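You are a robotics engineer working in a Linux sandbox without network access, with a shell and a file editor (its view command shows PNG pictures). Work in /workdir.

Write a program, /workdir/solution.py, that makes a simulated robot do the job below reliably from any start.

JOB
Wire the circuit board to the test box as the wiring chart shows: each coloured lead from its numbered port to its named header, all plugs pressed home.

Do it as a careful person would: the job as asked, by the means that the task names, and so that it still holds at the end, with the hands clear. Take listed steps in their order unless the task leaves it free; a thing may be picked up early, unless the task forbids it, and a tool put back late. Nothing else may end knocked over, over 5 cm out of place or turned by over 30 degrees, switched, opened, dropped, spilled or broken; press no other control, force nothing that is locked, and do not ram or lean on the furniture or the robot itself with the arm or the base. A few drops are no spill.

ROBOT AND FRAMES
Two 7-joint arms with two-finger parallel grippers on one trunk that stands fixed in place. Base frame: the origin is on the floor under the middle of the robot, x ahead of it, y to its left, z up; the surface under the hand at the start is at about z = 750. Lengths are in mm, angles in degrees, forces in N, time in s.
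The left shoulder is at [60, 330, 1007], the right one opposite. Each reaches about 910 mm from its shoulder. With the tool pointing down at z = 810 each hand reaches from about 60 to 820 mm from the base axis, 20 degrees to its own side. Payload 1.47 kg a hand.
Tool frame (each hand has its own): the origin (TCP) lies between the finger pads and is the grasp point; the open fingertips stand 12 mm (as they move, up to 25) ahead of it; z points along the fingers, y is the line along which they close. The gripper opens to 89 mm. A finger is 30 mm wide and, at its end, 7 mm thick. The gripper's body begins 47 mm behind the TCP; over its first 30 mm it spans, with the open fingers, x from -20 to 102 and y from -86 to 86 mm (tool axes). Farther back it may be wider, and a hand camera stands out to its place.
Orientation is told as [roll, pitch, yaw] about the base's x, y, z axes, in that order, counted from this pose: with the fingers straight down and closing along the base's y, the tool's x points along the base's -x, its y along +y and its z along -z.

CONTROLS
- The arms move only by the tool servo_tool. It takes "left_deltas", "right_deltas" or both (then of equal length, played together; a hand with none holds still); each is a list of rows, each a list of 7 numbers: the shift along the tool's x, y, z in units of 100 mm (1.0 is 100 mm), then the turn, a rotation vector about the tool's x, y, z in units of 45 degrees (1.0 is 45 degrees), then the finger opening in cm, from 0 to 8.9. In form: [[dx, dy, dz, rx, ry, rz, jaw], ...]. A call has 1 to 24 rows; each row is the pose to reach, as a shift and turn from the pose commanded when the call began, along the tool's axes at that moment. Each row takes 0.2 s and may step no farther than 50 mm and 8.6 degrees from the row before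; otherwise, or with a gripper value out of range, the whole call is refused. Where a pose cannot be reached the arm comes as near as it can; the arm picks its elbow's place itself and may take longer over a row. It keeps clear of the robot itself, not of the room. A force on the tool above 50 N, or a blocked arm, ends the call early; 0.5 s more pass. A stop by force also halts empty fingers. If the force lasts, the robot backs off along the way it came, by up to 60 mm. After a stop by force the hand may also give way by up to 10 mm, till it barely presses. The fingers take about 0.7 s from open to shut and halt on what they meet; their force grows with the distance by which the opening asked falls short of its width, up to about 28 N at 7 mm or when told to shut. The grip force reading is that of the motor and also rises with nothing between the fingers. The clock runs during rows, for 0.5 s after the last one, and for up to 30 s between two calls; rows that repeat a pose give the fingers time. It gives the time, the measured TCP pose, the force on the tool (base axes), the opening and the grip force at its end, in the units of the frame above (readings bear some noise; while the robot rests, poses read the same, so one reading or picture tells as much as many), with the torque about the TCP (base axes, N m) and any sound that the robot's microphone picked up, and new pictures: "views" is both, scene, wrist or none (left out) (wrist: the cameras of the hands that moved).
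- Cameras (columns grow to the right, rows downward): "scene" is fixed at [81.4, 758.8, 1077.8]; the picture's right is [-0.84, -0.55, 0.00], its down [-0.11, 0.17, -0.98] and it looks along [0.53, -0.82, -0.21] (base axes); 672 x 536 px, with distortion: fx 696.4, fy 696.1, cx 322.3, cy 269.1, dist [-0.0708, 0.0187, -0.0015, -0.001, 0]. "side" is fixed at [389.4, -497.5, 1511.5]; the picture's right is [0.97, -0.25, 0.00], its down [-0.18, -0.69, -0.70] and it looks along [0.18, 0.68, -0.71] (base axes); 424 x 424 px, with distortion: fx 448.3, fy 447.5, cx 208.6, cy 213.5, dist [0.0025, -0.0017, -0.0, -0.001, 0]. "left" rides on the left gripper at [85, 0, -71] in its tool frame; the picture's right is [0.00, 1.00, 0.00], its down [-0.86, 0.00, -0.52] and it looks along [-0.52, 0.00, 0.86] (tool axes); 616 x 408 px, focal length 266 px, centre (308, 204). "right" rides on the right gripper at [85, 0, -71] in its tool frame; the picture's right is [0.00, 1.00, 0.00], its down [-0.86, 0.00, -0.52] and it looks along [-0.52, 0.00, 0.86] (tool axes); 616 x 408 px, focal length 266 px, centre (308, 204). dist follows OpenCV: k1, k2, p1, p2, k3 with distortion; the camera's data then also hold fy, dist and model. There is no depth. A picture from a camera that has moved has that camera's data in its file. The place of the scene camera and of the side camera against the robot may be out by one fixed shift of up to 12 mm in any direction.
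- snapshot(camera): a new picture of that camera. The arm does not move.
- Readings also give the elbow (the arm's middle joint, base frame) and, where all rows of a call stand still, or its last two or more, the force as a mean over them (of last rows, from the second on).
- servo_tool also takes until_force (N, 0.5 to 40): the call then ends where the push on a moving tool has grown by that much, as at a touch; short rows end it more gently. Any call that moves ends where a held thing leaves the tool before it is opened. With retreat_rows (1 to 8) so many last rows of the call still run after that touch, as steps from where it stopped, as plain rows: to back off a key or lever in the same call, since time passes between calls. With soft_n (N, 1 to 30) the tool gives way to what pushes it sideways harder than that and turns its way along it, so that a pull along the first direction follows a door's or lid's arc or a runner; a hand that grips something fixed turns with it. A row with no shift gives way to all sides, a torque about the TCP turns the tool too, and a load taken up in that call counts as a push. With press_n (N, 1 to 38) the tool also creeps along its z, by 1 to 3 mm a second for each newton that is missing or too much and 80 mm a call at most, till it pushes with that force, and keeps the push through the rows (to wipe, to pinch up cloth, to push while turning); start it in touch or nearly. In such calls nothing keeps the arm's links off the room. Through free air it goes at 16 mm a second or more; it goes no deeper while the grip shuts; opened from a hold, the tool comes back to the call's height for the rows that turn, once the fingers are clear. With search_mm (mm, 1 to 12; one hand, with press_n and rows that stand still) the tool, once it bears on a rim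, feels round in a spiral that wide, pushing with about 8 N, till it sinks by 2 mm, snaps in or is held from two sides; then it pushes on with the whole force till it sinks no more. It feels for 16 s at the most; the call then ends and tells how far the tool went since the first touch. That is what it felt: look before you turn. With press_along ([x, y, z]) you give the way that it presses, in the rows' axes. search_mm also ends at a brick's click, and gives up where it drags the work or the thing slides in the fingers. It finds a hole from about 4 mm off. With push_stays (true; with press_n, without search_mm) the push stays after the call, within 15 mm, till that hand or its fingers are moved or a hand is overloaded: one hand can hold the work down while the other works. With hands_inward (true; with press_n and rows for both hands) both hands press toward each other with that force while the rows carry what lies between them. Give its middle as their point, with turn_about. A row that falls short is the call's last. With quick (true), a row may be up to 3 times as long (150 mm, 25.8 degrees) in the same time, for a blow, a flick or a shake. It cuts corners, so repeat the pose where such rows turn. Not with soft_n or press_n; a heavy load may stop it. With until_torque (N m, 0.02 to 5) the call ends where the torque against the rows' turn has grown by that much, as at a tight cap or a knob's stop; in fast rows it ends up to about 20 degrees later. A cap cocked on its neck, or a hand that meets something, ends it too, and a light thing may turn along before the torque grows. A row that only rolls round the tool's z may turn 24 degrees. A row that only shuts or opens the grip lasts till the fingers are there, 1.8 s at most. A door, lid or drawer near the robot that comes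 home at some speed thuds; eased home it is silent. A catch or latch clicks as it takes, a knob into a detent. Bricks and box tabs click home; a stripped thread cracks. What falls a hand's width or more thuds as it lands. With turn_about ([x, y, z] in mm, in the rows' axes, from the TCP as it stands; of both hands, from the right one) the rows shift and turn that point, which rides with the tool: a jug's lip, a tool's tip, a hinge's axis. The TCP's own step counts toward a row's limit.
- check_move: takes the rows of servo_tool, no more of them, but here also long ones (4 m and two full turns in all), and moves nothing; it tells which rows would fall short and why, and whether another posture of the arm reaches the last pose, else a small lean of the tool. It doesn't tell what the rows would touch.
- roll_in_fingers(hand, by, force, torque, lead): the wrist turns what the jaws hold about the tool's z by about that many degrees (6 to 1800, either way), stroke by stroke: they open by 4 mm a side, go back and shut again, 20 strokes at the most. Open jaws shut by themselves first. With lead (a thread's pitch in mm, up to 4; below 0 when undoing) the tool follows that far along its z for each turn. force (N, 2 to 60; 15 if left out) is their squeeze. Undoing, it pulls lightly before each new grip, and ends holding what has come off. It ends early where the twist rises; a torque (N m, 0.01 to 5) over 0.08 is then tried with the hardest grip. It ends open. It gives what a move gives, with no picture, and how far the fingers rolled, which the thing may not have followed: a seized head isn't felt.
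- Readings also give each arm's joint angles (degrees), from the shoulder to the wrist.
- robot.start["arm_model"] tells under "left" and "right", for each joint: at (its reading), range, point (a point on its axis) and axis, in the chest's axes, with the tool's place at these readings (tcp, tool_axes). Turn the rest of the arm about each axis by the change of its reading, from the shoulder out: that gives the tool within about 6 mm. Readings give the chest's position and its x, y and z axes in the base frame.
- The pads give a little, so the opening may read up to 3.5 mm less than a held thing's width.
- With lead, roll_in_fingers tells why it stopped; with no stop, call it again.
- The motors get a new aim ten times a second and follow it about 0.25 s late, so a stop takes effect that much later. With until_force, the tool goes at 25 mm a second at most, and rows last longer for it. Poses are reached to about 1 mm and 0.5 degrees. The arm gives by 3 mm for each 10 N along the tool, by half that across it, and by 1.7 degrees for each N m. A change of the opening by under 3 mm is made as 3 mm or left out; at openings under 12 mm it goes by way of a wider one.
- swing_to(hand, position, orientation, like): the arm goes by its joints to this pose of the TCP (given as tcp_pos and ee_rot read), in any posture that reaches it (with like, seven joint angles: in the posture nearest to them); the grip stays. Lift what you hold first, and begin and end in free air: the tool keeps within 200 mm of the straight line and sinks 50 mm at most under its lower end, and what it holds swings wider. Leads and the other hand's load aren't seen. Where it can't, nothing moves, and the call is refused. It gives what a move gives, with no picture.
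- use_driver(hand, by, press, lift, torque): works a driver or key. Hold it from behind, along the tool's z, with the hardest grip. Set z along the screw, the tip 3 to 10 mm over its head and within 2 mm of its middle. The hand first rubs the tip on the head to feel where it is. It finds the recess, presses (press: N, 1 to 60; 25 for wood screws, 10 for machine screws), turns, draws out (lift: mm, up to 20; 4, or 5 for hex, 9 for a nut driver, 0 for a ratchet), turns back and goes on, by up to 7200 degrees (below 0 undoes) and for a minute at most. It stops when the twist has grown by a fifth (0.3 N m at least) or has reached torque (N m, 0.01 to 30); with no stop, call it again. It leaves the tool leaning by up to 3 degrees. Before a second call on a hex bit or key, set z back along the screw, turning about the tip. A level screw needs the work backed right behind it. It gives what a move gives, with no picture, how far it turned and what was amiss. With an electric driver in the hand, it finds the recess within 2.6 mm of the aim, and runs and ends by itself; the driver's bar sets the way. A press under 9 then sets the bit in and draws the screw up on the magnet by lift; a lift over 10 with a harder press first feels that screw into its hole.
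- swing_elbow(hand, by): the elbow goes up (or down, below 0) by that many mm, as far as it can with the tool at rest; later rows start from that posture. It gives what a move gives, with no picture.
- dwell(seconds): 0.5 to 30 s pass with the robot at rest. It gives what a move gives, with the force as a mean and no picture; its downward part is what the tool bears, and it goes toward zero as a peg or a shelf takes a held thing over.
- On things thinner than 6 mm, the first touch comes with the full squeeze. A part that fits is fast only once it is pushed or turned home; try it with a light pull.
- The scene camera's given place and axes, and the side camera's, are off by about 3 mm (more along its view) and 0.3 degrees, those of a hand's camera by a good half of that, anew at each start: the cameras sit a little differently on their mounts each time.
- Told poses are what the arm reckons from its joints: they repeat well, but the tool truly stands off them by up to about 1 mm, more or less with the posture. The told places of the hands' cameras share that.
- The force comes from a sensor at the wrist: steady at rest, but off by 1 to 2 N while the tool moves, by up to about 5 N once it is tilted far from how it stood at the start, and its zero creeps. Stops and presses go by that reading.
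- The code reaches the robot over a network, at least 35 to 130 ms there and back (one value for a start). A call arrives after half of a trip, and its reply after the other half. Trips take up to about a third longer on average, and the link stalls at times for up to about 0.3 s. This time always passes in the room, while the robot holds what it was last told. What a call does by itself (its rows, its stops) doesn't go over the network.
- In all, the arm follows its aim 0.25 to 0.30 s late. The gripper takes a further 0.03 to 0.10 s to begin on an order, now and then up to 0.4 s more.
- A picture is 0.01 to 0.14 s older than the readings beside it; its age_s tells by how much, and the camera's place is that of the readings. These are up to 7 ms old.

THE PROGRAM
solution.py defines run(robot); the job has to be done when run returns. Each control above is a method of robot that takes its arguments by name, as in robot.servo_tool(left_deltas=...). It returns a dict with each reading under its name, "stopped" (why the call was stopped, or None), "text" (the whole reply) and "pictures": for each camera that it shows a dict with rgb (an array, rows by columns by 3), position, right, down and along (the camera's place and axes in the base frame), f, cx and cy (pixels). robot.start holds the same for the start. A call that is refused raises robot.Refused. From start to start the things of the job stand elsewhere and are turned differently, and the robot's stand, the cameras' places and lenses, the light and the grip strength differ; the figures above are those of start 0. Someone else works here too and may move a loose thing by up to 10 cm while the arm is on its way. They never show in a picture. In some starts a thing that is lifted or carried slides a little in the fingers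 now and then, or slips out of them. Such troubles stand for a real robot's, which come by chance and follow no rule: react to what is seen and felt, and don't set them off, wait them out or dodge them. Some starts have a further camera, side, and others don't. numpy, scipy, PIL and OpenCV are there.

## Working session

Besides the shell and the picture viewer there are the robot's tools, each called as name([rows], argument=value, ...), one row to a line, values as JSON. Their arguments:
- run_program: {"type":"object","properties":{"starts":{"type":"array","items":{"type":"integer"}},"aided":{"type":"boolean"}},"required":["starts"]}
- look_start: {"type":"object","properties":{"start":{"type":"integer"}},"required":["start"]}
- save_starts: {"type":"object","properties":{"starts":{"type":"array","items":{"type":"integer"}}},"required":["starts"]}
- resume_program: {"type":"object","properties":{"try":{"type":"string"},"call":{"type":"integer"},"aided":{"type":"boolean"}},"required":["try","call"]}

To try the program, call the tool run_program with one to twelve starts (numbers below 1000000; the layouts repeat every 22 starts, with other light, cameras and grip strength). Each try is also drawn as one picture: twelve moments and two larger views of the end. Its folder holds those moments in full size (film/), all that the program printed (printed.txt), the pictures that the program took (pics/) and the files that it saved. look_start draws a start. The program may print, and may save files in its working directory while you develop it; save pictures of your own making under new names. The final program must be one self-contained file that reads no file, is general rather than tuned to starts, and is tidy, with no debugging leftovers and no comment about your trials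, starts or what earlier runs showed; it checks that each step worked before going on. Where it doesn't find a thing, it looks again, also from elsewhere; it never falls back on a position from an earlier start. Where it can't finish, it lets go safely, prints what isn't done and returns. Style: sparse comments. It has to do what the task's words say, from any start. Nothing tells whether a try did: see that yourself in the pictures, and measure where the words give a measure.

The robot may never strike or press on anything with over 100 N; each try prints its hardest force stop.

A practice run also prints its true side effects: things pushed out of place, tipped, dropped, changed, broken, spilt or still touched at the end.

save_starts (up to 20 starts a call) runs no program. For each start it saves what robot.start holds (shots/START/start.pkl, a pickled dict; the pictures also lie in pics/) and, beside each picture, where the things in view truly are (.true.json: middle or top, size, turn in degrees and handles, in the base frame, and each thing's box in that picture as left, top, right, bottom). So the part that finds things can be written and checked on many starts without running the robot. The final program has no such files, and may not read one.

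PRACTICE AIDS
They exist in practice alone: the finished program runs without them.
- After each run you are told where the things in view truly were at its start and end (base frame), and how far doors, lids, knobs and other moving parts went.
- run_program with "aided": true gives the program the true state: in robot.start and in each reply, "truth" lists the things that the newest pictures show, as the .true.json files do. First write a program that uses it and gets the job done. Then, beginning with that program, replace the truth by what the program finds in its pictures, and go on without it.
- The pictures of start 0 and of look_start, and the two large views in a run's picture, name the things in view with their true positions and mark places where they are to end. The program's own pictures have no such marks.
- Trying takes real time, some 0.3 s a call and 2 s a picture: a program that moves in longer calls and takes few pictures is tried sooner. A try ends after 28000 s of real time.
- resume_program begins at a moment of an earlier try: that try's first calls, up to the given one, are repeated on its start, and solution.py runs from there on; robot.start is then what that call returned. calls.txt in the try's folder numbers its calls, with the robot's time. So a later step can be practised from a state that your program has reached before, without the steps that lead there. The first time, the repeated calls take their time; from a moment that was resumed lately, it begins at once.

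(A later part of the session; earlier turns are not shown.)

```bash
cd /workdir; sed -n 331,700p src/f_plan.py
```

```text
            return min(self.readiness(OTHER[hand], plug) + 2.5, self.readiness(hand, plug) + 6, 14)
        return min(*(self.readiness(hand, plug) + 2.5 for hand in HANDS), 14)

    def grasps(self, plug):
        """Per direction and kind, the grip that takes the plug best where it lies; with openings, rolls and costs."""
        terrain = self.scene.terrain(plug.pos, plug)
        cords, colours = self.scene.cords_near(plug.pos, 60)
        found = []
        for axis, roll in level_rolls(plug):
            grips, direction = grip_table(plug.colour, axis)
            p, R = chain((plug.pos, plug.axes @ turn(UP, roll)), grips.pose)
            width = grips.width[0]
            ends = carried(np.array([[x, y * width, TIP] for x in (-PAD, 0, PAD) for y in (-0.75, 0.75)]), (p, R))
            ok = (between(R[:, :, 2], -UP) < 56) & (terrain.room(ends, (0,))[:, 0] > 0.9)
            if not ok.any():
                continue
            grips, direction, pose = grips[ok], direction[ok], (p[ok], R[ok])
            openings = round(2 * np.abs(turn(UP, roll)[:, axis]) @ body_half(plug.colour)) + np.array([5, 8, 13])
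            costs = np.array([finger_cost(terrain, pose, width, opening) + tight
                              + tangle_cost(cords, colours != plug.colour, plug, pose, width, opening)
                              for opening, tight in zip(openings, (1.2, 0.3, 0))])
            cost = costs.min(0) + (between(pose[1][:, :, 2], -UP) / 35) ** 2 + ramp((105 - grips.area) / 60) ** 2 * 2.5
            cost += (1 + abs(roll) / 30) * (roll != 0)
            kinds = slip_cost(grips.area) + ramp(6 - grips.front), spare_cost(grips.rear), spare_cost(grips.front + 2)
            chosen = np.unique(np.concatenate([least_of_each(cost + kind, direction) for kind in kinds]))
            found += [(grips[k], openings[costs[:, k].argmin()], roll, cost[k]) for k in chosen]
        if not found:
            return None
        grips = Grips(plug.colour, [row[0].pos for row in found], [row[0].axes for row in found]).both_ways()
        openings, rolls, cost = np.repeat([row[1:] for row in found], 2, 0).T
        p, R = chain((plug.pos, plug.axes @ spin(UP * np.radians(rolls)[:, None])), grips.pose)
        cords = self.scene.cords_near(plug.pos, 220)[0]
        for opening in np.unique(openings):
            ok = openings == opening
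            cost[ok] += hand_cost(terrain, cords, (p[ok], R[ok]), opening)
        ok = np.isfinite(cost)
        return (grips[ok], (p[ok], R[ok]), openings[ok], rolls[ok], cost[ok]) if ok.any() else None

    def ways(self, hand, plug, grips, hang):
        """Per way of going on from these grips, its costs."""
        unspread = 3.0 * (self.wants_spreading(plug) and SIDE[hand] * LANES[plug.colour, 1] < 0)
        return {'direct': np.array([seat.cost for seat in self.seats(hand, plug, grips, hang)]) + unspread,
                'pass': self.readiness(OTHER[hand], plug) + 1.2 + spare_cost(grips.rear)
                + 1.5 * (grips.axes[:, 2, 0] < -0.3) + (grips.width == THICK),
                'pass twice': self.readiness(hand, plug) + 4.5 + spare_cost(grips.front + 2),
                'shift': np.full(len(grips), 6 + self.afterwards(plug))}

    def reach_cost(self, hand, p, R):
        return np.maximum(*(self.rig.reach_cost(hand, p - R[:, :, 2] * back, R) for back in (0, 70)))

    def picks(self, plug):
        """Ways to pick this plug, each with the cost of getting it seated."""
        found = self.grasps(plug)
        if not found:
            return []
        grips, (p, R), openings, rolls, cost = found
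        cost = cost + ramp((plug.doubt - 0.75) * 5) * 2 + ramp((0.7 - plug.fit) * 4) * 2
        cost += self.setbacks.cost(Pick, plug, p, R)
        picks = []
        for hand in HANDS:
            reach = self.reach_cost(hand, p, R)
            for way, onward in self.ways(hand, plug, grips, self.hang(plug, R)).items():
                total = cost + reach + onward
                k = total.argmin()
                if np.isfinite(total[k]):
                    picks.append(Pick(total[k], hand, plug, grips[k], openings[k], way, rolls[k]))
        return sorted(picks, key=lambda pick: pick.cost)

    def tugs(self, colour, plug):
        """Ways to draw a plug that is out of reach, or out of sight (None), into the open by its cord."""
        cord = self.scene.cords[colour]
        if len(cord) < 5:
            return []
        known = plug or next(iter(self.scene.lead(colour)), None)
        start = known.along(-BODY - RELIEF) if known else cord[norm(cord - cord.mean(0)).argmax()]
        along, unseen, tangents = trace(cord, start)
        left, tangents = (along, -tangents) if plug else (np.maximum(CORD_LENGTH - along, 30), tangents)
        own = np.where((norm(tangents) > 0) & (along > 12), np.abs(left - 30) / 35 + unseen / 15, np.inf)
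        rows = []
        for k, (tilt, yaw), depth in itertools.product(np.argsort(own)[:40], APPROACHES, (0.4, 4, 9)):
            z = turn(UP, yaw) @ turn(EY, tilt) @ -UP
            if np.isfinite(own[k]) and abs(z @ tangents[k]) < 0.8:
                R = frame(np.cross(z, tangents[k]), z)
                rows += [(k, cord[k] + z * (depth - TIP), R @ flip, own[k] + (tilt / 35) ** 2 + 0.15 * (9 - depth))
                         for flip in (np.eye(3), HALF_TURN)]
        if not rows:
            return []
        spots, p, R, cost = (np.array(column) for column in zip(*rows))
        terrain = Terrain(self.scene.plugs, p.mean(0), 330)
        cords, colours = self.scene.cords_near(p.mean(0), 300)
        cost += finger_cost(terrain, (p, R), 2 * CORD, self.CORD_OPENING)
        order = np.argsort(cost)[:min(240, np.isfinite(cost).sum())]
        if not len(order):
            return []
        spots, p, R, cost = spots[order], p[order], R[order], cost[order]
        local = carried(cords, inverse((p, R)))
        inside = ramp((TIP + 1 - local[..., 2]) / 4) * (np.abs(local[..., 0]) < PAD) * (local[..., 2] > -40)
        held = (inside * (np.abs(local[..., 1]) < 5) * (colours == colour)).sum(1)
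        caught = (inside * (np.abs(local[..., 1]) < self.CORD_OPENING / 2 + 8) * (colours != colour)).sum(1)
        cost += 3 * ramp(1 - held / 5) + np.minimum(caught, 6) * 0.7 + hand_cost(terrain, cords, (p, R), self.CORD_OPENING)
        target = plug or Plug(colour, cord[along.argmax()], np.eye(3))
        cost += self.setbacks.cost(Tug, target, p, R) + self.afterwards(target) + (4.0 if plug else 8.0)
        picks = []
        for hand in HANDS:
            total = cost + self.reach_cost(hand, p, R)
            k = total.argmin()
            if np.isfinite(total[k]):
                tangent = tangents[spots[k]]
                end = cord[spots[k]] + tangent * (min(left[spots[k]], 70) + BODY + RELIEF), frame(R[k][:, 1], tangent)
                picks.append(Tug(total[k], hand, target, Grips(colour, *chain(inverse(end), (p[k], R[k]))), (p[k], R[k])))
        return picks

    def best(self):
        """The most promising next step, or None."""
        options = []
        for colour in range(6):
            lead = self.scene.lead(colour)
            for plug in lead:
                if not plug.socket:
                    picks = self.picks(plug)
                    options += picks
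                    if not picks or picks[0].cost > self.afterwards(plug) + 5:
                        options += self.tugs(colour, plug)
            if len(lead) < 2:
                options += self.tugs(colour, None)
        self.options = options  # dev
        return min(options, key=self.urgency, default=None)

    def urgency(self, option):
        """First ends go before second ones; of these, the shut-in ones and those by the box go first."""
        if not self.is_tied(option.plug):
            return option.cost
        shut_in = ramp((170 - abs(option.plug.pos[1])) / 60)
        return option.cost + 15 - LANES[option.plug.colour, 0] / 80 - 8 * shut_in

    def firming(self, plug):
        """How to press on a seated plug's back with the fingers on either side of its cord, or None."""
        leans = list(itertools.product(range(0, 360, 15), (0, -18, 18, -33, 33)))
        R = np.array([tool_pose(yaw) @ turn(EY, lean) for yaw, lean in leans])
        edge = -np.sign(R[:, 2, 0].round(2))[:, None] * (PAD - 1) * R[:, :, 0]
        p = plug.along(-BODY) - R[:, :, 2] * TIP - edge
        terrain, (cords, colours) = self.scene.terrain(plug.pos, plug), self.scene.cords_near(plug.pos, 220)
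        cost = (finger_cost(terrain, (p, R), 8, self.FIRM_OPENING) + hand_cost(terrain, cords, (p, R), self.FIRM_OPENING)
                + tangle_cost(cords, colours != plug.colour, plug, (p, R), 8, self.FIRM_OPENING)
                + (np.array(leans)[:, 1] / 30) ** 2 + 0.6 * (1 - np.abs(R[:, :, 1] @ plug.axes[:, 1])))
        cost += self.setbacks.cost(Firming, plug, p, R)
        costs = np.array([cost + self.reach_cost(hand, p, R) for hand in HANDS])
        h, k = np.unravel_index(costs.argmin(), costs.shape)
        return Firming(costs[h, k], HANDS[h], plug, (p[k], R[k])) if np.isfinite(costs[h, k]) else None

    def laying(self, hand, plug, grip):
        """The tool pose that lays a held plug on free ground, its nose away from its cord's other end."""
        anchor, here = self.anchor(plug), self.rig.pose(hand)
        places, cost = OPEN_GROUND
        others = [cord for c, cord in enumerate(self.scene.cords) if c != plug.colour]
        others += [other.solid()[::150] for other in self.scene.plugs if other is not plug]
        crowd = cKDTree(np.concatenate(others)[:, :2]).query_ball_point(places[:, :2], 45, return_length=True)
        stretch = norm(places - anchor)
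        cost = (cost + np.sqrt(crowd) * 0.7 + norm(places - here[0]) / 200 + ramp((60 - norm(places - plug.pos)) / 20) * 3
                + np.maximum(stretch - 255, 0) / (10 if self.is_tied(plug) else 60) + np.maximum(170 - stretch, 0) / 60
                + ramp(norm(places - LANES[plug.colour]) / 150) * 2 * self.is_tied(plug))
        R = np.array([tool_pose(yaw) @ turn(EY, pitch) for yaw in range(0, 360, 20) for pitch in (-40, -20, 0, 20, 40)])
        offset, axes = chain((np.zeros(3), R), inverse(grip.single()))
        lowest = np.concatenate([carried(np.concatenate([corners(box) for box in plug_boxes(plug.colour)]), (offset, axes)),
                                 carried(finger_cloud(grip.width[0], grip.width[0] + 14), (np.zeros(3), R))], 1)[..., 2].min(1)
        turn_cost = (axes[:, 2, 2] ** 2 * 2 + (between(R[:, :, 2], -UP) / 50) ** 2 + norm(rotvec(R @ here[1].T)) * 0.4)
        best, least = None, np.inf
        for k in np.argsort(cost)[:200:4]:
            if cost[k] < least:
                p = places[k] - offset * [1, 1, 0]
                p[:, 2] = np.maximum(places[k, 2], GROUND.at(p, 4)) + 4 - lowest
                total = cost[k] + turn_cost + 1 - axes[:, :2, 2] @ unit((places[k] - anchor)[:2])
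                total += hand_cost(GROUND, np.zeros((0, 3)), (p, R), 40) + self.rig.reach_cost(hand, p, R)
                if total.min() < least:
                    best, least = (p[total.argmin()], R[total.argmin()]), total.min()
        return best

    def takes(self, held, to_seat):
        """Grips that the other hand can take beside the one held, each with an offset to come in from and a cost."""
        giver = [carried(cloud, held.single()) for cloud in
                 (np.concatenate([skin(box, 3) for box in gripper_boxes(held.width[0])[:2]]), hand_cloud(held.width[0]))]
        pads = giver[0][norm(giver[0]) < 42]
        found = []
        for axis in (0, 1):
            grips, direction = grip_table(held.colour, axis)
            wanted = grips.angle() < 42 if to_seat else (grips.angle() > 85) & (grips.rear > 11)
            ok = wanted & (between(grips.axes[:, :, 2], held.axes[0, :, 2]) > 55) & (grips.area > 60)
            ok &= np.abs((grips.pos * grips.axes[:, :, 0]).sum(1)) < (9 if to_seat else 25)
            grips, direction = grips[ok], direction[ok]
            if not len(grips):
                continue
            swept = np.array([[[-PAD, grips.width[0] / 2, -40], [PAD, self.TAKE_OPENING / 2 + 7, TIP]]])
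            gap = np.full(len(grips), np.inf)
            for some in np.array_split(pads, 12):
                local = carried(some, inverse(grips.pose))
                local[..., 1] = np.abs(local[..., 1])
                gap = np.minimum(gap, box_distance(local, swept)[..., 0].min(1))
            tight = np.where(gap < 1.5, np.inf, ramp(2.6 - gap))
            cost = tight - grips.area / 60
            cost += np.abs((grips.pos * grips.axes[:, :, 0]).sum(1)) / 30 if to_seat else spare_cost(grips.rear)
            for k in least_of_each(cost, direction):
                for grip in (grips[k].both_ways()[way] for way in (0, 1)):
                    entries = [entry for entry in ([30, 0, -3], [-30, 0, -3], [0, 0, -30])
                               if self.passes(giver, grip.single(), np.array(entry))]
                    found += [(grip, np.array(entry, float), tight[k]) for entry in entries]
        return found

    def passes(self, giver, pose, entry):
        boxes = gripper_boxes(self.TAKE_OPENING)
        for offset in (entry * 0, entry * 0.3, entry * 0.6, entry, entry - UP * 35):
            back = inverse(shifted(pose, offset))
            if box_distance(carried(giver[0][::3], back), boxes[:2]).min() < 0.5:
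                return False
            if box_distance(carried(giver[1], back), boxes).min() < 8:
                return False
        return True

    def handover(self, hand, plug, held, to_seat):
        """Where and how the other hand takes the plug over."""
        taker = OTHER[hand]
        takes = self.takes(held, to_seat)
        if not takes:
            return None
        grips, entries, cost = zip(*takes)
        grips, entries = Grips(plug.colour, [grip.pos for grip in grips], [grip.axes for grip in grips]), np.array(entries)
        cost = np.array(cost) + (entries[:, 0] == 0) * 1.5 + (entries[:, 0] < 0) * 0.8
        goal = self.rig.pose(hand)[0]
        if to_seat:
            seats = self.seats(taker, plug, grips, -EX * np.sign(entries[:, :1]))
            cost += [seat.cost for seat in seats]
            goal = (seats[cost.argmin()].plug or plug).pos
        else:
            cost += ramp((105 - grips.area) / 60) ** 2 * 2.5 + spare_cost(grips.rear)
        options = [self.meeting(hand, plug, held, grips[k], entries[k], goal, cost[k])
                   for k in np.argsort(cost)[:4] if cost[k] < cost.min() + 3]
        return min(filter(None, options), key=lambda option: option.cost, default=None)

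    def meeting(self, hand, plug, held, grip, entry, goal, cost):
        """The plug's pose in the air that suits both arms and lets the cord hang clear of the taking fingers."""
        anchor, here = self.anchor(plug), self.rig.pose(hand)[0]
        places = lattice([[-100, -250, 150], [150, 250, 250]], 50)
        cords = np.concatenate([np.zeros((1, 3))] + [c for k, c in enumerate(self.scene.cords) if k != plug.colour])
        crowd = cKDTree(cords).query_ball_point(places, 75, return_length=True)
        fixed = self.is_tied(plug)
        stretch = norm(places - anchor)
        place_cost = ((norm(places - here) + norm(places - goal)) / 300 + np.sqrt(crowd) * 0.3
                      + np.maximum(stretch - 200, 0) / (20 if fixed or self.is_spread(plug) else 80) + ramp(-places[:, 0] / 100) * 0.6)
        place_cost[(stretch > 265) & fixed] = np.inf
        across = unit(grip.axes[0, :, 2] - held.axes[0, :, 2]) * SIDE[hand]
        local = frame(np.cross(across, held.axes[0, :, 2] + held.axes[0, :, 0] * 0.01), across)
        heading = -math.degrees(self.rig.calibration.state[15])
        turns = np.array([turn(UP, heading + yaw) @ turn(EX, tilt) @ turn(EY, roll) @ frame(EX, EY) @ local.T
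                          for yaw in range(-75, 76, 15) for tilt in (-20, 0, 20) for roll in range(0, 360, 30)])
        tools = {hand: turns @ held.axes[0], OTHER[hand]: turns @ grip.axes[0]}
        tilts = np.array([between(R[:, :, 2], -UP) for R in tools.values()])
        turn_cost = np.where(tilts.max(0) > 100, np.inf, ((tilts / 60) ** 2).sum(0))
        turn_cost += ((turns @ across) @ self.rig.calibration.axes()[0]) ** 2
        turn_cost += norm(rotvec(tools[hand] @ self.rig.pose(hand)[1].T)) * 0.15
        best = None
        for count, k in enumerate(np.argsort(place_cost)[:120]):
            if not np.isfinite(place_cost[k]) or (best and (count > 12 or cost + place_cost[k] + 1 > best.cost)):
                break
            hang = (0.7 * unit(anchor - places[k]) - UP) @ tools[OTHER[hand]]
            total = cost + place_cost[k] + turn_cost + 1.5 * (1 + unit(hang[:, :2]) @ unit(entry[:2]))
            some = np.argsort(total)[:40]
            total = total[some]
            for h, g in ((hand, held), (OTHER[hand], grip)):
                pose = chain((places[k], turns[some]), g.single())
                total += self.rig.reach_cost(h, *pose)
                total += np.where(GROUND.room(carried(hand_cloud(30), pose), (4,))[:, 0] < 40, np.inf, 0)
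            if total.min() < (best.cost if best else np.inf):
                best = Handover(total.min(), grip, (places[k], turns[some[total.argmin()]]), entry)
        return best


def slip_cost(area):
    """The cost of pressing a plug home with only this much pad on it."""
    return ramp((125 - area) / 45) ** 2 * 2.5 + ramp((230 - area) / 130) * 0.8


def spare_cost(length):
    """The cost of leaving only this much of the body to the other hand."""
    return np.where(length < 10, np.inf, np.maximum(13.5 - length, 0) ** 2 * 0.25)


class Setbacks:
    """Steps that have seated nothing, so that others are preferred."""

    def __init__(self):
        self.steps = []

    def forget(self, colour):
        self.steps = [step for step in self.steps if step.plug.colour != colour]

    def like(self, kind, plug):
        return [step for step in self.steps if isinstance(step, kind) and step.plug.colour == plug.colour]

    def cost(self, kind, plug, p, R):
        cost = np.zeros(len(p))
        for step in self.like(kind, plug):
            same = norm(step.plug.pos - plug.pos) < 12
            alike = (norm(p - step.pose[0]) < 9) & (np.abs(R[:, :, 1] @ step.pose[1][:, 1]) > 0.9)
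            cost += 0.8 + same * 1.2 + 2.5 * alike
        return cost
```

```bash
cd /workdir; sed -n 1,300p src/g_act.py
```

```text
# Camera places for a survey of the left half (x, y, z, pitch, roll); the right half mirrors them.
SURVEYS = (((70, 125, 300, 18, 10), (-170, 130, 270, 42, 10), (-20, 250, 300, 25, 22), (210, 140, 300, 3, 8)),
           ((20, 130, 290, 25, 6), (-140, 200, 280, 36, 18), (150, 240, 290, 12, 24), (225, 105, 290, -3, 2)))
# Where the nose feels for the mouth, round the place that the cameras give (tool x and y).
PROBES = ((0, 0), (1.8, 0), (-1.8, 0), (0, 1.7), (0, -1.7), (1.8, 1.7), (-1.8, -1.7), (1.8, -1.7), (-1.8, 1.7),
          (3.6, 0), (-3.6, 0))
# Pulls (N) at which successive attempts to move a lead stop.
GENTLY, FIRMLY = (4.5, 5.5), (6.0, 7.5, 9.0)
IDLE_JAW = 32
MAX_STEPS = 60


class Setback(Exception):
    pass


@dataclass
class Load:
    hand: str
    plug: Plug
    grip: Grips
    hang: np.ndarray


class Job:
    def __init__(self, robot):
        self.robot, self.rig = robot, Rig(robot)
        self.pressed, self.seated, self.setbacks = set(), [], Setbacks()
        self.proud, self.firmed = {}, []
        self.scene = self.planner = self.load = None
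        self.troubles = Setback, robot.Refused, ValueError, LookupError

    def look(self, hand):
        view = self.rig.view(hand)
        view.share = self.rig.calibration.register(view)
        return view

    def as_told(self, view, pose):
        """The pose to ask for so that the hand that took this view truly gets to the given one."""
        return chain(self.rig.pose(view.hand), chain(inverse(view.tool), pose))

    def rest(self, hand):
        """A pose beside the bench with the arm well forward, away from its shoulder's dead point."""
        for outward in range(0, 90, 5):
            p = self.rig.arms[hand].points[0] + turn(UP, SIDE[hand] * outward) @ [560, 0, 60]
            pose = self.rig.calibration.to_fixture(p, tool_pose(180))
            if SIDE[hand] * pose[0][1] > 470:
                break
        return pose

    def go(self, goals, **options):
        """Move empty hands through their stops."""
        paths = {hand: self.rig.route(hand, stops) for hand, stops in goals.items()}
        stopped = self.rig.play(self.rig.in_turn(paths) if len(paths) == 2 else paths, **options)
        log('go', stopped, *[f'{h[0]} {self.rig.pose(h)[0] - s[-1][0]} {np.degrees(self.rig.angles(h)).round()}' for h, s in goals.items()])  # dev
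        return not stopped and all(self.is_at(hand, stops[-1]) for hand, stops in goals.items())

    def is_at(self, hand, pose, within=4):
        p, R = self.rig.pose(hand)
        return norm(p - pose[0]) < within and np.degrees(norm(rotvec(R.T @ pose[1]))) < within

    def way(self, hand, goal):
        """Stops that take an empty hand over the cords to its goal."""
        here = self.rig.pose(hand)
        height = max(self.scene.top(here[0], goal[0]) + 45 if self.scene else 0, 170)
        raised = [(p + unit(UP - R[:, 2]) * (height - p[2]), R) for p, R in (here, goal) if p[2] < height - 15]
        return [self.rig.within_reach(hand, pose) for pose in raised] + [goal]

    def park(self, *hands):
        self.go({hand: self.way(hand, self.rest(hand)) for hand in hands})
        for hand in hands:
            if self.rig.is_twisted(hand) or not self.is_at(hand, self.rest(hand), 10):
                log('untwist', hand, np.degrees(self.rig.angles(hand)))  # dev
                self.rig.swing_to(hand, self.rest(hand))

    def find_fixture(self):
        rig = self.rig
        rig.calibration = Calibration()
        views = [rig.view(hand) for hand in HANDS]
        rig.jaw = dict.fromkeys(HANDS, IDLE_JAW)
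        middle = np.clip(np.mean([rig.pose(hand)[0][1] for hand in HANDS]), -250, 250)
        for x, y, spread in ((420, middle, 190), (480, 0, 300), (380, 250, 200), (380, -250, 200)):
            self.go({hand: [(np.array([x, y + SIDE[hand] * spread, 1060]), tool_pose(180, 38))] for hand in HANDS},
                    hold=1, look=True)
            views = [rig.view(hand) for hand in HANDS] + views[:2]
            calibration = calibrate(views)
            if calibration:
                rig.calibration = calibration
                return True
        return False

    def station(self, hand, side, x, y, z, pitch, roll):
        """The pose nearest to a survey station on this side that the arm reaches, or None."""
        place = np.array([x, side * y, z])
        outward = unit((place - self.rig.calibration.to_fixture(self.rig.arms[hand].points[0])[0]) * [1, 1, 0])
        changes = list(itertools.product((0, -30, 30, -60, 60), (0, -7, 7)))
        poses = [camera_at(place + outward * shift, turn(EX, -side * roll) @ tool_pose(180, pitch + lean))
                 for shift, lean in changes]
        cost = self.rig.reach_cost(hand, *map(np.array, zip(*poses))) * 0.5 + np.abs(changes) @ [0.04, 0.15]
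        return poses[cost.argmin()] if np.isfinite(cost.min()) else None

    def survey(self, stations, shakes=3):
        """Look at the whole bench afresh; tells whether the fixture was where it is believed to be."""
        rig, views, spare = self.rig, [], []
        rig.jaw = dict.fromkeys(HANDS, IDLE_JAW)
        for station in stations:
            goals = {hand: self.station(hand, SIDE[hand], *station) for hand in HANDS}
            spare += [(OTHER[hand], self.station(OTHER[hand], SIDE[hand], *station)) for hand in HANDS if not goals[hand]]
            if any(goals.values()):
                self.go({hand: self.way(hand, goals[hand] or self.rest(hand)) for hand in HANDS}, hold=1, look=True)
                views += [self.look(hand) for hand in HANDS if goals[hand]]
        for hand, pose in spare:
            if pose:
                self.go({hand: [pose], OTHER[hand]: [self.rest(OTHER[hand])]}, hold=1, look=True)
                views.append(self.look(hand))
        log('shares', np.array([v.share for v in views]))  # dev
        if sum(view.share > 0.3 for view in views) < 3:
            return False
        caught = [hand for hand in HANDS if hangs_on([view for view in views if view.hand == hand])]
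        if caught and shakes:
            self.shake_off(caught[0])
            return self.survey(stations, shakes - 1)
        twisted = list(filter(rig.is_twisted, HANDS))
        if twisted:
            self.park(*twisted)
        self.scene = self.planner = None
        self.scene = Scene(views, self.seated, self.pressed)
        self.seated = [plug.socket for plug in self.scene.plugs if plug.socket]
        self.proud = {plug.socket: [*self.proud.get(plug.socket, [])[-1:], plug.doubt]
                      for plug in self.scene.plugs if plug.socket}
        self.planner = Planner(rig, self.scene, self.setbacks)
        log('survey', [len(self.scene.lead(c)) for c in range(6)], len(self.seated), [s.name for s in self.pressed if s not in self.seated])  # dev
        keep('scene', dict(views=views, state=rig.calibration.state, plugs=self.scene.plugs, cords=self.scene.cords))  # dev
        return True

    def shake_off(self, hand):
        """Rock the open hand over the bare table until a lead that hangs on its fingers slides off."""
        rig, place = self.rig, np.array([10.0, SIDE[hand] * 250, 170])
        log('SHAKE', hand)  # dev
        self.park(OTHER[hand])
        rig.move(hand, (place, tool_pose(180, 20)), jaw=89, until_force=5.0)
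        for pitch, roll in ((65, 0), (20, 50), (-45, 0), (20, -50), (20, 0)):
            R = turn(EX, roll) @ tool_pose(180, pitch)
            if np.isfinite(rig.reach_cost(hand, place[None], R[None])[0]):
                rig.move(hand, (place, R))
                rig.move(hand, *[(place + UP * jolt, R) for jolt in (30, 0, 30, 0)], jaw=IDLE_JAW)
                rig.jaw[hand] = 89

    def carry(self, *stops, forces=None):
        """Move the load; where its cord snags, ease off and try again from higher up."""
        rig, hand = self.rig, self.load.hand
        firmer = 1.5 * min(max(len(self.setbacks.like(Pick, self.load.plug)) - 2, 0), 3)
        forces = forces or [force + firmer for force in FIRMLY]
        for attempt, force in enumerate(forces, 1):
            start = rig.pose(hand)
            stopped = rig.move(hand, *stops, until_force=force)
            log('carry', stopped, rig.pose(hand)[0] - stops[-1][0], rig.force(hand), rig.opening(hand), np.degrees(rig.angles(hand)).round())  # dev
            if not stopped and self.is_at(hand, stops[-1], 8):
                return
            if not self.holds() or attempt == len(forces):
                break
            p, R = rig.pose(hand)
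            if stopped:
                slack = p + unit(start[0] - p) * min(25, norm(start[0] - p))
                stops = (slack, R), (slack + UP * 25, R), stops[-1]
            else:
                with contextlib.suppress(self.robot.Refused):
                    rig.reading = self.robot.swing_elbow(hand=hand, by=150)
                stops = stops[-1:]
        raise Setback('the lead could not be carried')

    def holds(self):
        return self.rig.opening(self.load.hand) > self.load.grip.width[0] - 4

    def transport(self, goal, **options):
        """Carry the load over the other cords, as high as its own allows."""
        here, plug = self.rig.pose(self.load.hand), self.load.plug
        anchor, height = self.planner.anchor(plug), self.scene.top(here[0], goal[0], plug.colour) + 65
        stops = []
        for p, R in (here, goal) if norm(here[0] - goal[0]) > 30 else ():
            if p[2] < height - 15:
                raised = p + unit(UP - 0.5 * R[:, 2]) * (height - p[2])
                while norm(raised - anchor) > CORD_REACH and norm(raised - p) > 30:
                    raised += (p - raised) * 0.1
                stops.append(self.rig.within_reach(self.load.hand, (raised, R)))
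        self.carry(*stops, goal, **options)

    def spread(self):
        """Where the held lead is still loose, lay its far end out in its lane, unless it snags."""
        load = self.load
        stops = self.planner.spreading(load.hand, load.plug, load.hang)
        if stops:
            log('spread', load.hand, stops[0][0], stops[0][1][:, 2])  # dev
            self.planner.lifted.add(load.plug.colour)
            with contextlib.suppress(Setback):
                for stop in stops:
                    self.carry(stop, forces=GENTLY)
                self.planner.note_spread(load.plug)
        if not self.holds():
            raise Setback('the plug has slipped out')

    def approach(self, step, opening):
        hand = step.hand
        self.rig.jaw[hand] = opening
        if not self.go({hand: self.way(hand, shifted(step.pose, -UP * 70)), OTHER[hand]: [self.rest(OTHER[hand])]},
                       hold=2, look=True):
            raise Setback('the hand did not get there')
        return self.look(hand)

    def descend(self, hand, goal, force):
        """Bring the open fingers in; gives how far short they stay (tool axes)."""
        self.rig.move(hand, shifted(goal, -UP * 40))
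        stopped = self.rig.move(hand, goal, until_force=force)
        short = (goal[0] - self.rig.pose(hand)[0]) @ goal[1]
        log('  down', stopped, short, self.rig.force(hand))  # dev
        return short

    def lift(self, height, **options):
        p, R = self.rig.pose(self.load.hand)
        self.carry((p + unit(UP - R[:, 2]) * height, R), **options)

    def pick(self, pick):
        """Look again from close by and take the plug."""
        rig, hand, plug = self.rig, pick.hand, pick.plug
        view = self.approach(pick, pick.opening)
        near = Patches([view], plug.colour, plug.pos)
        fit = near.rate(plug.pos[None], plug.axes[None])[1][0] if near.count else 0
        pos, axes, _ = Patches(self.scene.views + [view] * 2, plug.colour, plug.pos).polish(
            plug.pos[None], plug.axes[None], (1.6, 1.2, 1.2, 0.8))
        log('  near', view.share, 'fit', fit, plug.fit, (pos[0] - plug.pos) @ plug.axes, np.degrees(rotvec(plug.axes.T @ axes[0])))  # dev
        keep('near', dict(views=[view], plug=plug))  # dev
        if fit < (-0.3 if plug.colour == WHITE else 0.2):
            raise Setback('the plug has moved')
        short = self.descend(hand, self.as_told(view, pick.pose_at(pos[0], axes[0])), 6.0)
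        grip = Grips(plug.colour, *shifted(pick.grip.single(), -short))
        if grip.area[0] < 30:
            raise Setback('something lies under the fingers')
        rig.move(hand, jaw=0, hold=2)
        log('  shut', rig.opening(hand), grip.width, grip.area, rig.force(hand), rig.reading['stopped'])  # dev
        if pick.roll:
            rolled = Grips(plug.colour, *chain((np.zeros(3), turn(UP, 90)), grip.single()))
            grip = min(grip, rolled, key=lambda g: abs(rig.opening(hand) - g.width[0]))
        if not -3.5 < rig.opening(hand) - grip.width[0] < 4.5:
            raise Setback('the fingers missed the plug')
        self.load = Load(hand, plug, grip, self.planner.hang(plug, pick.pose[1]))
        self.lift(35)

    def tug(self, tug):
        """Take a lead by its cord and lay its end out in the open."""
        rig, hand = self.rig, tug.hand
        view = self.approach(tug, Planner.CORD_OPENING)
        self.descend(hand, self.as_told(view, shifted(tug.pose, UP * 3)), 3.0)
        rig.move(hand, jaw=0, hold=2, look=True)
        log('  cord', rig.opening(hand), rig.force(hand))  # dev
        if rig.opening(hand) < 0.3:
            raise Setback('the fingers missed the cord')
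        tug.grip.width[0] = 2 * CORD
        self.load = Load(hand, tug.plug, tug.grip, -EX)
        self.lift(45, forces=GENTLY)
        self.lay_down()

    def firm(self, step):
        """Press on the back of a plug that stands proud of its socket."""
        rig, hand = self.rig, step.hand
        self.firmed.append(step.plug.socket)
        self.proud.pop(step.plug.socket)
        p, R = self.as_told(self.approach(step, Planner.FIRM_OPENING), step.pose)
        if norm(self.descend(hand, (p + UP * 5.5, R), 4.0)) > 4:
            raise Setback('something lies under the fingers')
        free = rig.force(hand)
        rig.move(hand, (p + UP * 5.5, R), jaw=8, hold=3)
        rig.move(hand, (p - UP, R), step=1.5, until_force=3.0)
        for force in (8, 14, 20, 20, 20, 20, 20, 20):
            height = rig.pose(hand)[0][2] - p[2]
            log('  firm', rig.pose(hand)[0] - p, rig.force(hand) - free, rig.opening(hand), rig.heard('snap'))  # dev
            if height < -4 or (height < 0.3 and norm(rig.force(hand) - free - UP * 20) < 3):
                break
            rig.bear(hand, R, free + UP * force)
        for force in (6, 0):
            rig.bear(hand, R, free + UP * force)
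        rig.move(hand, (rig.pose(hand)[0] + UP * 4, R), until_force=4.0)
        self.let_go(hand, Planner.FIRM_OPENING)

    def lay_down(self):
        """Put the load on free ground, or as near to it as its cord allows."""
        hand, grip = self.load.hand, self.load.grip
        with contextlib.suppress(*self.troubles):
            pose = self.planner.laying(hand, self.load.plug, grip)
            log('lay down', pose and pose[0])  # dev
            if pose:
                p, R = pose
                dangles = grip.width[0] < THICK
                outward = unit((p - self.planner.anchor(self.load.plug)) * [1, 1, 0])
                self.transport((p + UP * 25 + dangles * (outward + UP) * 35, R), forces=GENTLY)
                self.carry((p + dangles * UP * 10, R), forces=(4.0,))
        p, R = self.rig.pose(hand)
        if p[2] > 90:
            self.rig.move(hand, (np.array([max(p[0], -60), p[1], 80]), R), until_force=4.0)
        self.let_go(hand, self.rig.opening(hand) + 14)
```

```bash
cd /workdir; sed -n 301,600p src/g_act.py; cat spy.py
```

```text
    def measure(self, views):
        """Find the load in these views, the first being the holder's, and renew its grip."""
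        tool, grip = views[0].tool, self.load.grip
        expected = chain(tool, inverse(grip.single()))
        slack = self.rig.opening(views[0].hand) - grip.width[0]
        if slack < -4:
            raise Setback('the plug has slipped out')
        plug = fit_held(views, grip.colour, expected, tool, abs(slack) < 0.7)
        log('  held', np.array([v.share for v in views]), slack, 'fit', plug.fit, plug.gain, (plug.pos - expected[0]) @ tool[1], np.degrees(rotvec(plug.axes @ expected[1].T)) @ tool[1])  # dev
        keep('held', dict(views=views, plug=plug, expected=expected, snug=abs(slack) < 0.7))  # dev
        self.load.grip = Grips(grip.colour, *chain(inverse(plug.pose), tool))
        return plug

    def hand_over(self, to_seat):
        """Let the other hand take the plug; where it can't, the load stays as it is, measured anew."""
        rig, load = self.rig, self.load
        hand, taker = load.hand, OTHER[load.hand]
        plan = self.planner.handover(hand, load.plug, load.grip, to_seat)
        if not plan:
            raise Setback('the other hand cannot take the plug')
        log('handover', plan.cost, plan.plug[0], plan.plug[1][:, 2], 'entry', plan.entry, 'area', plan.grip.area, plan.grip.angle(), plan.grip.width)  # dev
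        self.transport(chain(plan.plug, load.grip.single()))
        rig.jaw[taker] = Planner.TAKE_OPENING
        goal = chain(plan.plug, plan.grip.single())
        if not self.go({taker: [shifted(goal, plan.entry - UP * back) for back in (110, 35)], hand: [rig.pose(hand)]},
                       hold=1, look=True):
            raise Setback('the hands did not meet')
        views = [self.look(hand), self.look(taker)]
        seen = self.measure(views)
        takes = [(grip.area[0] - between(seen.axes @ grip.axes[0, :, 2], goal[1][:, 2]) * 3 - cost * 60, grip)
                 for grip, entry, cost in self.planner.takes(load.grip, to_seat) if (entry == plan.entry).all()
                 and between(grip.axes[0, :, 0], plan.grip.axes[0, :, 0]) < 15]
        if takes:
            grip = max(takes, key=lambda take: take[0])[1]
            if self.take(taker, self.as_told(views[1], chain(seen.pose, grip.single())), plan.entry, grip):
                self.let_go(hand, load.grip.width[0] + 16)
                self.load = Load(taker, load.plug, grip, -EX * np.sign(plan.entry[0]))
                self.park(hand)
                return
        self.let_go(taker, Planner.TAKE_OPENING)
        self.park(taker)

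    def take(self, hand, goal, entry, grip):
        rig = self.rig
        rig.move(hand, shifted(goal, entry))
        stopped = rig.move(hand, goal, until_force=5.0, hold=1)
        log('  in', stopped, (goal[0] - rig.pose(hand)[0]) @ goal[1], grip.area)  # dev
        if not self.is_at(hand, goal, 3):
            return False
        if not self.is_at(hand, goal, 0.8):
            rig.move(hand, goal, until_force=3.0, hold=1)
        rig.move(hand, jaw=0, hold=3)
        log('  took', rig.opening(hand), grip.width, rig.force(hand), rig.reading['stopped'])  # dev
        return -2.5 < rig.opening(hand) - grip.width[0] < 4.5

    def watch_poses(self, hand, place):
        """Places, best first, from which this hand's camera sees a held plug's lean, clear of the other hand."""
        other = self.rig.pose(OTHER[hand])
        side = self.rig.calibration.axes()[1] * SIDE[hand]
        poses, cost = [], []
        for bearing, tilt, distance, twist in itertools.product(range(-20, 81, 20), (45, 60), (170, 230, 320), (90, 0, -90)):
            z = turn(UP, SIDE[hand] * bearing) @ turn(np.cross(UP, side), tilt) @ -UP
            poses.append((place - z * distance, frame(np.cross(z, UP), z) @ turn(UP, twist)))
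            cost.append(distance / 100 + (twist == 0) * 0.5 + 3 * max(0, 0.65 - abs(z @ other[1][:, 1])) - tilt / 60
                        + max(0, bearing - 30) / 60)
        p, R = (np.array(a) for a in zip(*poses))
        cloud = carried(hand_cloud(IDLE_JAW)[::3], (p, R))
        gap = box_distance(carried(cloud.reshape(-1, 3), inverse(other)), gripper_boxes(30)[8:]).reshape(len(p), -1).min(1)
        cost = np.where((gap < 50) | (GROUND.room(cloud, (4,))[:, 0] < 50), np.inf, cost) + self.rig.reach_cost(hand, p, R)
        cords = self.scene.cords_near(place, 400)[0]
        cost += np.sqrt(cords_within(cords, (p + R[:, :, 2] * 40, R), IDLE_JAW)) * 0.5
        cost += norm(rotvec(R @ self.rig.pose(hand)[1].T)) * 0.3
        best = []
        while len(best) < 2 and np.isfinite(cost.min()):
            best.append(poses[cost.argmin()])
            cost += 1.5 * (np.abs(R[:, :, 1] @ best[0][1][:, 1]) < 0.7)
            cost[between(R[:, :, 2], best[0][1][:, 2]) < 30] = np.inf
        return best

    def watch(self, hand, poses):
        views = []
        self.rig.jaw[hand] = IDLE_JAW
        for pose in poses:
            stops = [pose] if norm(self.rig.pose(hand)[0] - pose[0]) < 30 else self.way(hand, pose)
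            self.go({hand: stops, OTHER[hand]: [self.rig.pose(OTHER[hand])]}, hold=1, look=True)
            views.append(self.look(hand))
        return views

    def insert(self, target):
        """Bring the load over its socket, measure it there and press it home."""
        load, blocked = self.load, False
        hand, watcher = load.hand, OTHER[load.hand]
        log('seat', hand, target.socket.name, 'tool', chain(target.pose, load.grip.single())[1][:, ::2].T.round(2).tolist())  # dev
        for attempt in range(4):
            self.transport(chain((target.pos + UP * (NOSE + 20), target.axes), load.grip.single()))
            poses = self.watch_poses(watcher, target.socket.mouth + UP * 20)
            views = self.watch(watcher, poses[:2 if attempt else 1])
            views.insert(0, self.look(hand))
            before = load.grip
            self.measure(views)
            cost = self.planner.seat_cost(hand, load.plug, load.grip, target, load.hang, least_area=45)[0]
            log('  area', load.grip.area, 'angle', load.grip.angle(), 'cost', cost)  # dev
            if not np.isfinite(cost):
                break
            if between(before.axes[0, :, 2], load.grip.axes[0, :, 2]) > 12 and attempt < 3:
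                continue
            goal = self.as_told(views[0], chain(target.pose, load.grip.single()))
            if attempt:
                self.sweep(goal, target, blocked)
            outcome = self.press(goal, PROBES if attempt else PROBES[:7])
            blocked = outcome == 'blocked'
            if outcome == 'home':
                self.pressed.add(target.socket)
                self.seated.append(target.socket)
                self.setbacks.forget(target.colour)
                self.let_go(hand, load.grip.width[0] + 7)
                return
        self.park(watcher)

    def sweep(self, goal, target, blocked):
        """Wipe the nose across the socket's mouth where a cord lies over it."""
        cords = self.scene.cords_near(target.socket.mouth, 30)[0] - target.socket.mouth
        cords = cords[(norm(cords[:, :2]) < 18) & (cords[:, 2] > -2)]
        if len(cords) < 3 and not blocked:
            return
        across = target.axes[:, 0]
        if len(cords) >= 3:
            across = np.r_[np.linalg.eigh(np.cov(cords[:, :2].T))[1][:, 0], 0]
            across *= np.sign(cords.mean(0) @ across) or 1
        p, R = goal
        log('  sweep', across)  # dev
        for side, height in ((-16, 12), (-16, 2.2), (16, 2.2), (0, 2.2)):
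            self.rig.move(self.load.hand, (p + across * side + UP * (NOSE + height), R), until_force=4.0)

    def press(self, goal, probes):
        """Feel the nose into the mouth and push it home; gives 'home', 'blocked' or 'missed'."""
        rig, hand, (p, R) = self.rig, self.load.hand, goal
        sideways, opening = frame(R[:, 1], UP)[:, :2], rig.opening(hand)
        for offset in probes:
            spot = p + sideways @ offset
            above = spot + UP * (NOSE + 3), R
            rig.move(hand, above, step=15, hold=2, until_force=5.0)
            if not self.is_at(hand, above, 0.9):
                rig.move(hand, above, step=15, hold=1, until_force=5.0)
            if abs(rig.opening(hand) - opening) > 1.5:
                return 'missed'
            if not self.is_at(hand, above, 3):
                return 'blocked'
            free = rig.force(hand)
            rig.move(hand, (spot + UP * 3, R), step=1.5, until_force=3.0)
            self.trail = []  # dev
            home = self.push(goal, free)
            height = rig.pose(hand)[0][2] - p[2]
            log('  probe', offset, (rig.pose(hand)[0] - p)[:2] @ sideways[:2], *self.trail, f'{height:.1f}', free, rig.opening(hand))  # dev
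            for _ in range(4):
                if (rig.force(hand) - free)[2] > 3:
                    rig.bear(hand, R, free + UP)
            if home:
                return 'home'
            rig.move(hand, (np.r_[rig.pose(hand)[0][:2], max(p[2] + NOSE, rig.pose(hand)[0][2]) + 3], R))
            if not NOSE - 2.5 < height < NOSE + 2:
                return 'blocked' if height > NOSE else 'missed'
        return 'missed'

    def push(self, goal, free):
        """Push harder for as long as the plug sinks; tells whether it snapped home."""
        rig, hand, (p, R) = self.rig, self.load.hand, goal
        lowest, stalled = rig.pose(hand)[0][2], 0
        self.trail.append(f'{lowest - p[2]:.1f}')  # dev
        for force in range(7, 30, 4):
            rig.bear(hand, R, free + UP * force)
            level = rig.pose(hand)[0][2]
            self.trail.append(f'{level - p[2]:.1f}@{(rig.force(hand) - free)[2]:.0f}/{norm((rig.force(hand) - free)[:2]):.0f}' + 'SNAP' * rig.heard('snap'))  # dev
            if rig.heard('snap', 'click'):
                rig.bear(hand, R, free + UP * max(force, 18))
                return True
            lowest, stalled = (level, 0) if level < lowest - 0.3 else (lowest, stalled + 1)
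            if stalled == 2 or level < p[2] - 3.5:
                break
        return False

    def let_go(self, hand, opening):
        """Open the fingers and draw them out above the cords, stepping away from any that hold them."""
        rig = self.rig
        rig.move(hand, jaw=opening, hold=2)
        if self.load and self.load.hand == hand:
            self.load = None
        free, (p, R) = rig.force(hand), shifted(rig.pose(hand), -UP * 70)
        stops = [(p, R), (p + unit(UP - R[:, 2]) * max(70, 170 - p[2]), R)]
        for way in (EX, -EX, EY, -EY, EX, -EX):
            stops[-1] = rig.within_reach(hand, stops[-1])
            stopped = rig.move(hand, *stops, until_force=4.0)
            log('  let go', stopped, rig.force(hand) - free, rig.pose(hand)[0], rig.pose(hand)[0] - stops[-1][0])  # dev
            if not stopped and (self.load or self.is_at(hand, stops[-1], 25)):
                return
            here, pull = rig.pose(hand), (rig.force(hand) - free) @ R * [1, 1, 0]
            if stopped and 'force' in stopped:
                aside = R @ unit(pull + way) * 22
                back = shifted(here, UP * min(10, norm(here[0] - p - R[:, 2] * 70)))
                rig.move(hand, back, (back[0] + aside, R), until_force=4.0)
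                stops = [(stop + aside, R) for stop, _ in stops]
            elif not self.load:
                self.park(OTHER[hand])
            if (stops[0][0] - here[0]) @ R[:, 2] > 0:
                stops = stops[-1:]

    def deliver(self, way):
        """Hand the load over as often as its grip calls for, and seat it."""
        for _ in range(5):
            load = self.load
            self.spread()
            costs = self.planner.ways(load.hand, load.plug, load.grip, load.hang)
            way = min(costs, key=lambda name: costs[name][0] - 2 * (name == way) + 6 * (name == 'shift' != way))
            log('way', way, {k: round(float(v[0]), 1) for k, v in costs.items()})  # dev
            if way == 'shift':
                break
            if way == 'direct':
                grip = load.grip
                self.insert(self.planner.seats(load.hand, load.plug, load.grip, load.hang)[0].plug)
                if not self.load:
                    return
                if norm(load.grip.pos - grip.pos)[0] < 4:
                    break
            else:
                self.hand_over(way == 'pass')
            way = None
        raise Setback('the plug was not seated')

    def recover(self):
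        """Leave both hands empty and clear."""
        rig = self.rig
        holder = self.load and self.load.hand
        for hand in HANDS:
            if hand != holder and not self.is_at(hand, self.rest(hand), 20):
                self.let_go(hand, max(rig.opening(hand) + 10, 20))
                if holder:
                    self.park(hand)
        if holder and rig.opening(holder) > 0.3:
            self.lay_down()
        elif holder:
            self.let_go(holder, IDLE_JAW)

    def perform(self, step):
        self.setbacks.steps.append(step)
        if isinstance(step, Tug):
            self.tug(step)
        elif isinstance(step, Firming):
            self.firm(step)
        else:
            self.pick(step)
            self.deliver(step.way)

    def next_step(self):
        """The next plug to wire; once all are in, the next one to press again; or None."""
        if len(self.seated) < len(SOCKETS):
            return self.planner.best()
        limits = (1.9, 3.2, 4.5, np.inf)
        proud = [plug for plug in self.scene.plugs
                 if np.mean(self.proud[plug.socket]) > limits[self.firmed.count(plug.socket)]]
        log('proud', {s.name: np.round(v, 1).tolist() for s, v in self.proud.items() if max(v) > 1})  # dev
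        return max(filter(None, map(self.planner.firming, proud)), key=lambda step: step.cost, default=None)

    def work(self):
        """Survey, take one step, and so on until several surveys leave nothing to do."""
        lost, idle = True, 0
        for count in range(MAX_STEPS):
            try:
                if lost and not self.find_fixture():
                    return
                lost = not self.survey(SURVEYS[count % 2])
                if lost:
                    continue
                step = self.next_step()
                log('STEP', count, describe(step), np.sort([o.cost for o in getattr(self.planner, 'options', [])])[:8])  # dev
                idle = 0 if step else idle + 1
                if idle > (1 if len(self.seated) == len(SOCKETS) else 3):
                    return
                if step:
                    self.perform(step)
            except self.troubles:
                log('SETBACK', why())  # dev
                self.recover()


def run(robot):
    job = Job(robot)
    job.work()
    job.park(*HANDS)
    missing = [f'{COLOURS[socket.colour]} plug in {socket.name}' for socket in SOCKETS if socket not in job.seated]
    print('Not done: ' + ', '.join(missing) if missing else 'All six leads are wired and pressed home.')
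import pickle, time, traceback
np.set_printoptions(precision=1, suppress=True, linewidth=220)
_run = run
SPY = {'n': 0, 't': 0}
def log(*a):
    a = ['STOP ' + x.split(': ', 1)[-1][:32] if isinstance(x, str) and x.startswith('stopped') else x for x in a]
    a = [round(float(x), 2) if isinstance(x, (float, np.floating)) else x for x in a]
    print(f"[{SPY['n']} t={SPY['t']:.0f} r={time.time() - SPY['t0']:.0f} c={time.process_time():.0f}]", *a, file=SPY['log'], flush=True)
def describe(k):
    if k is None: return None
    if isinstance(k, Firming): return f'{k.cost:.1f} {k.hand[0]} FIRM {k.plug.socket.name.replace(" ","")} tilt{between(k.pose[1][:,2],-UP):.0f}'
    if isinstance(k, Tug): return f"{k.cost:.1f} {k.hand[0]} TUG {COLOURS[k.plug.colour]} {k.plug.pos} fit{k.plug.fit:.1f} at {shifted(k.pose, UP * TIP)[0]} tilt{between(k.pose[1][:,2],-UP):.0f}"
    g=k.grip;return f"{k.cost:.1f} {k.hand[0]} {COLOURS[k.plug.colour]} {k.plug.pos} {k.way} w{g.width[0]:.0f} o{k.opening:.0f} a{g.area[0]:.0f} r{g.rear[0]:.0f} f{g.front[0]:.0f} ang{g.angle()[0]:.0f} tilt{between(k.pose[1][:,2],-UP):.0f} roll{k.roll:.0f}"
def keep(tag, obj):
    def strip(o):
        if isinstance(o, View):
            return {k: v for k, v in o.__dict__.items() if k in ('hand', 'f', 'centre', 'pos', 'axes', 'grippers', 'limbs', 'file', 'told_pos', 'told_axes', 'reading')}
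        if isinstance(o, Socket): return o.name
        if isinstance(o, (list, tuple)): return [strip(x) for x in o]
        if isinstance(o, dict): return {strip(k): strip(v) for k, v in o.items()}
        if hasattr(o, '__dataclass_fields__'): return {k: strip(v) for k, v in o.__dict__.items()}
        return o
    with open('keep.pkl', 'ab') as f: pickle.dump((tag, SPY['n'], strip(obj)), f)
_vinit = View.__init__
def _vi(self, picture, hand, reading):
    _vinit(self, picture, hand, reading); self.file = picture.get('file', '000_' + hand)
View.__init__ = _vi
class Spy:
    def __init__(self, robot):
        self._r = robot; self.start = robot.start; self.Refused = robot.Refused
    def __getattr__(self, name):
        f = getattr(self._r, name)
        def call(**kw):
            SPY['n'] += 1
            r = f(**kw)
            SPY['t'] = r.get('t', SPY['t'])
            for l in r.get('text', '').splitlines():
                if l.startswith('heard') and l != 'heard: snap': log('   ', l.upper())
            for c, p in (r.get('pictures') or {}).items(): p['file'] = f"{SPY['n']:03d}_{c}"
            with open('calls.pkl', 'ab') as o:
                pickle.dump((SPY['n'], name, kw, {**r, 'pictures': {c: {k: v for k, v in p.items() if k != 'rgb'} for c, p in (r.get('pictures') or {}).items()}}), o)
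            return r
        return call
def why():
    import sys
    e = sys.exc_info()[1]
    return e if isinstance(e, Setback) else traceback.format_exc()
def run(robot):
    SPY['log'] = open('log.txt', 'w'); SPY['t0'] = time.time()
    with open('calls.pkl', 'wb') as o: pickle.dump((0, 'start', {}, {**robot.start, 'pictures': {c: {k: v for k, v in p.items() if k != 'rgb'} for c, p in robot.start['pictures'].items()}}), o)
    try:
        _run(Spy(robot))
    except Exception:
        log(traceback.format_exc()); print(traceback.format_exc()[-300:])
    import resource
    log('end', resource.getrusage(resource.RUSAGE_SELF).ru_maxrss // 1024, 'MB')
```

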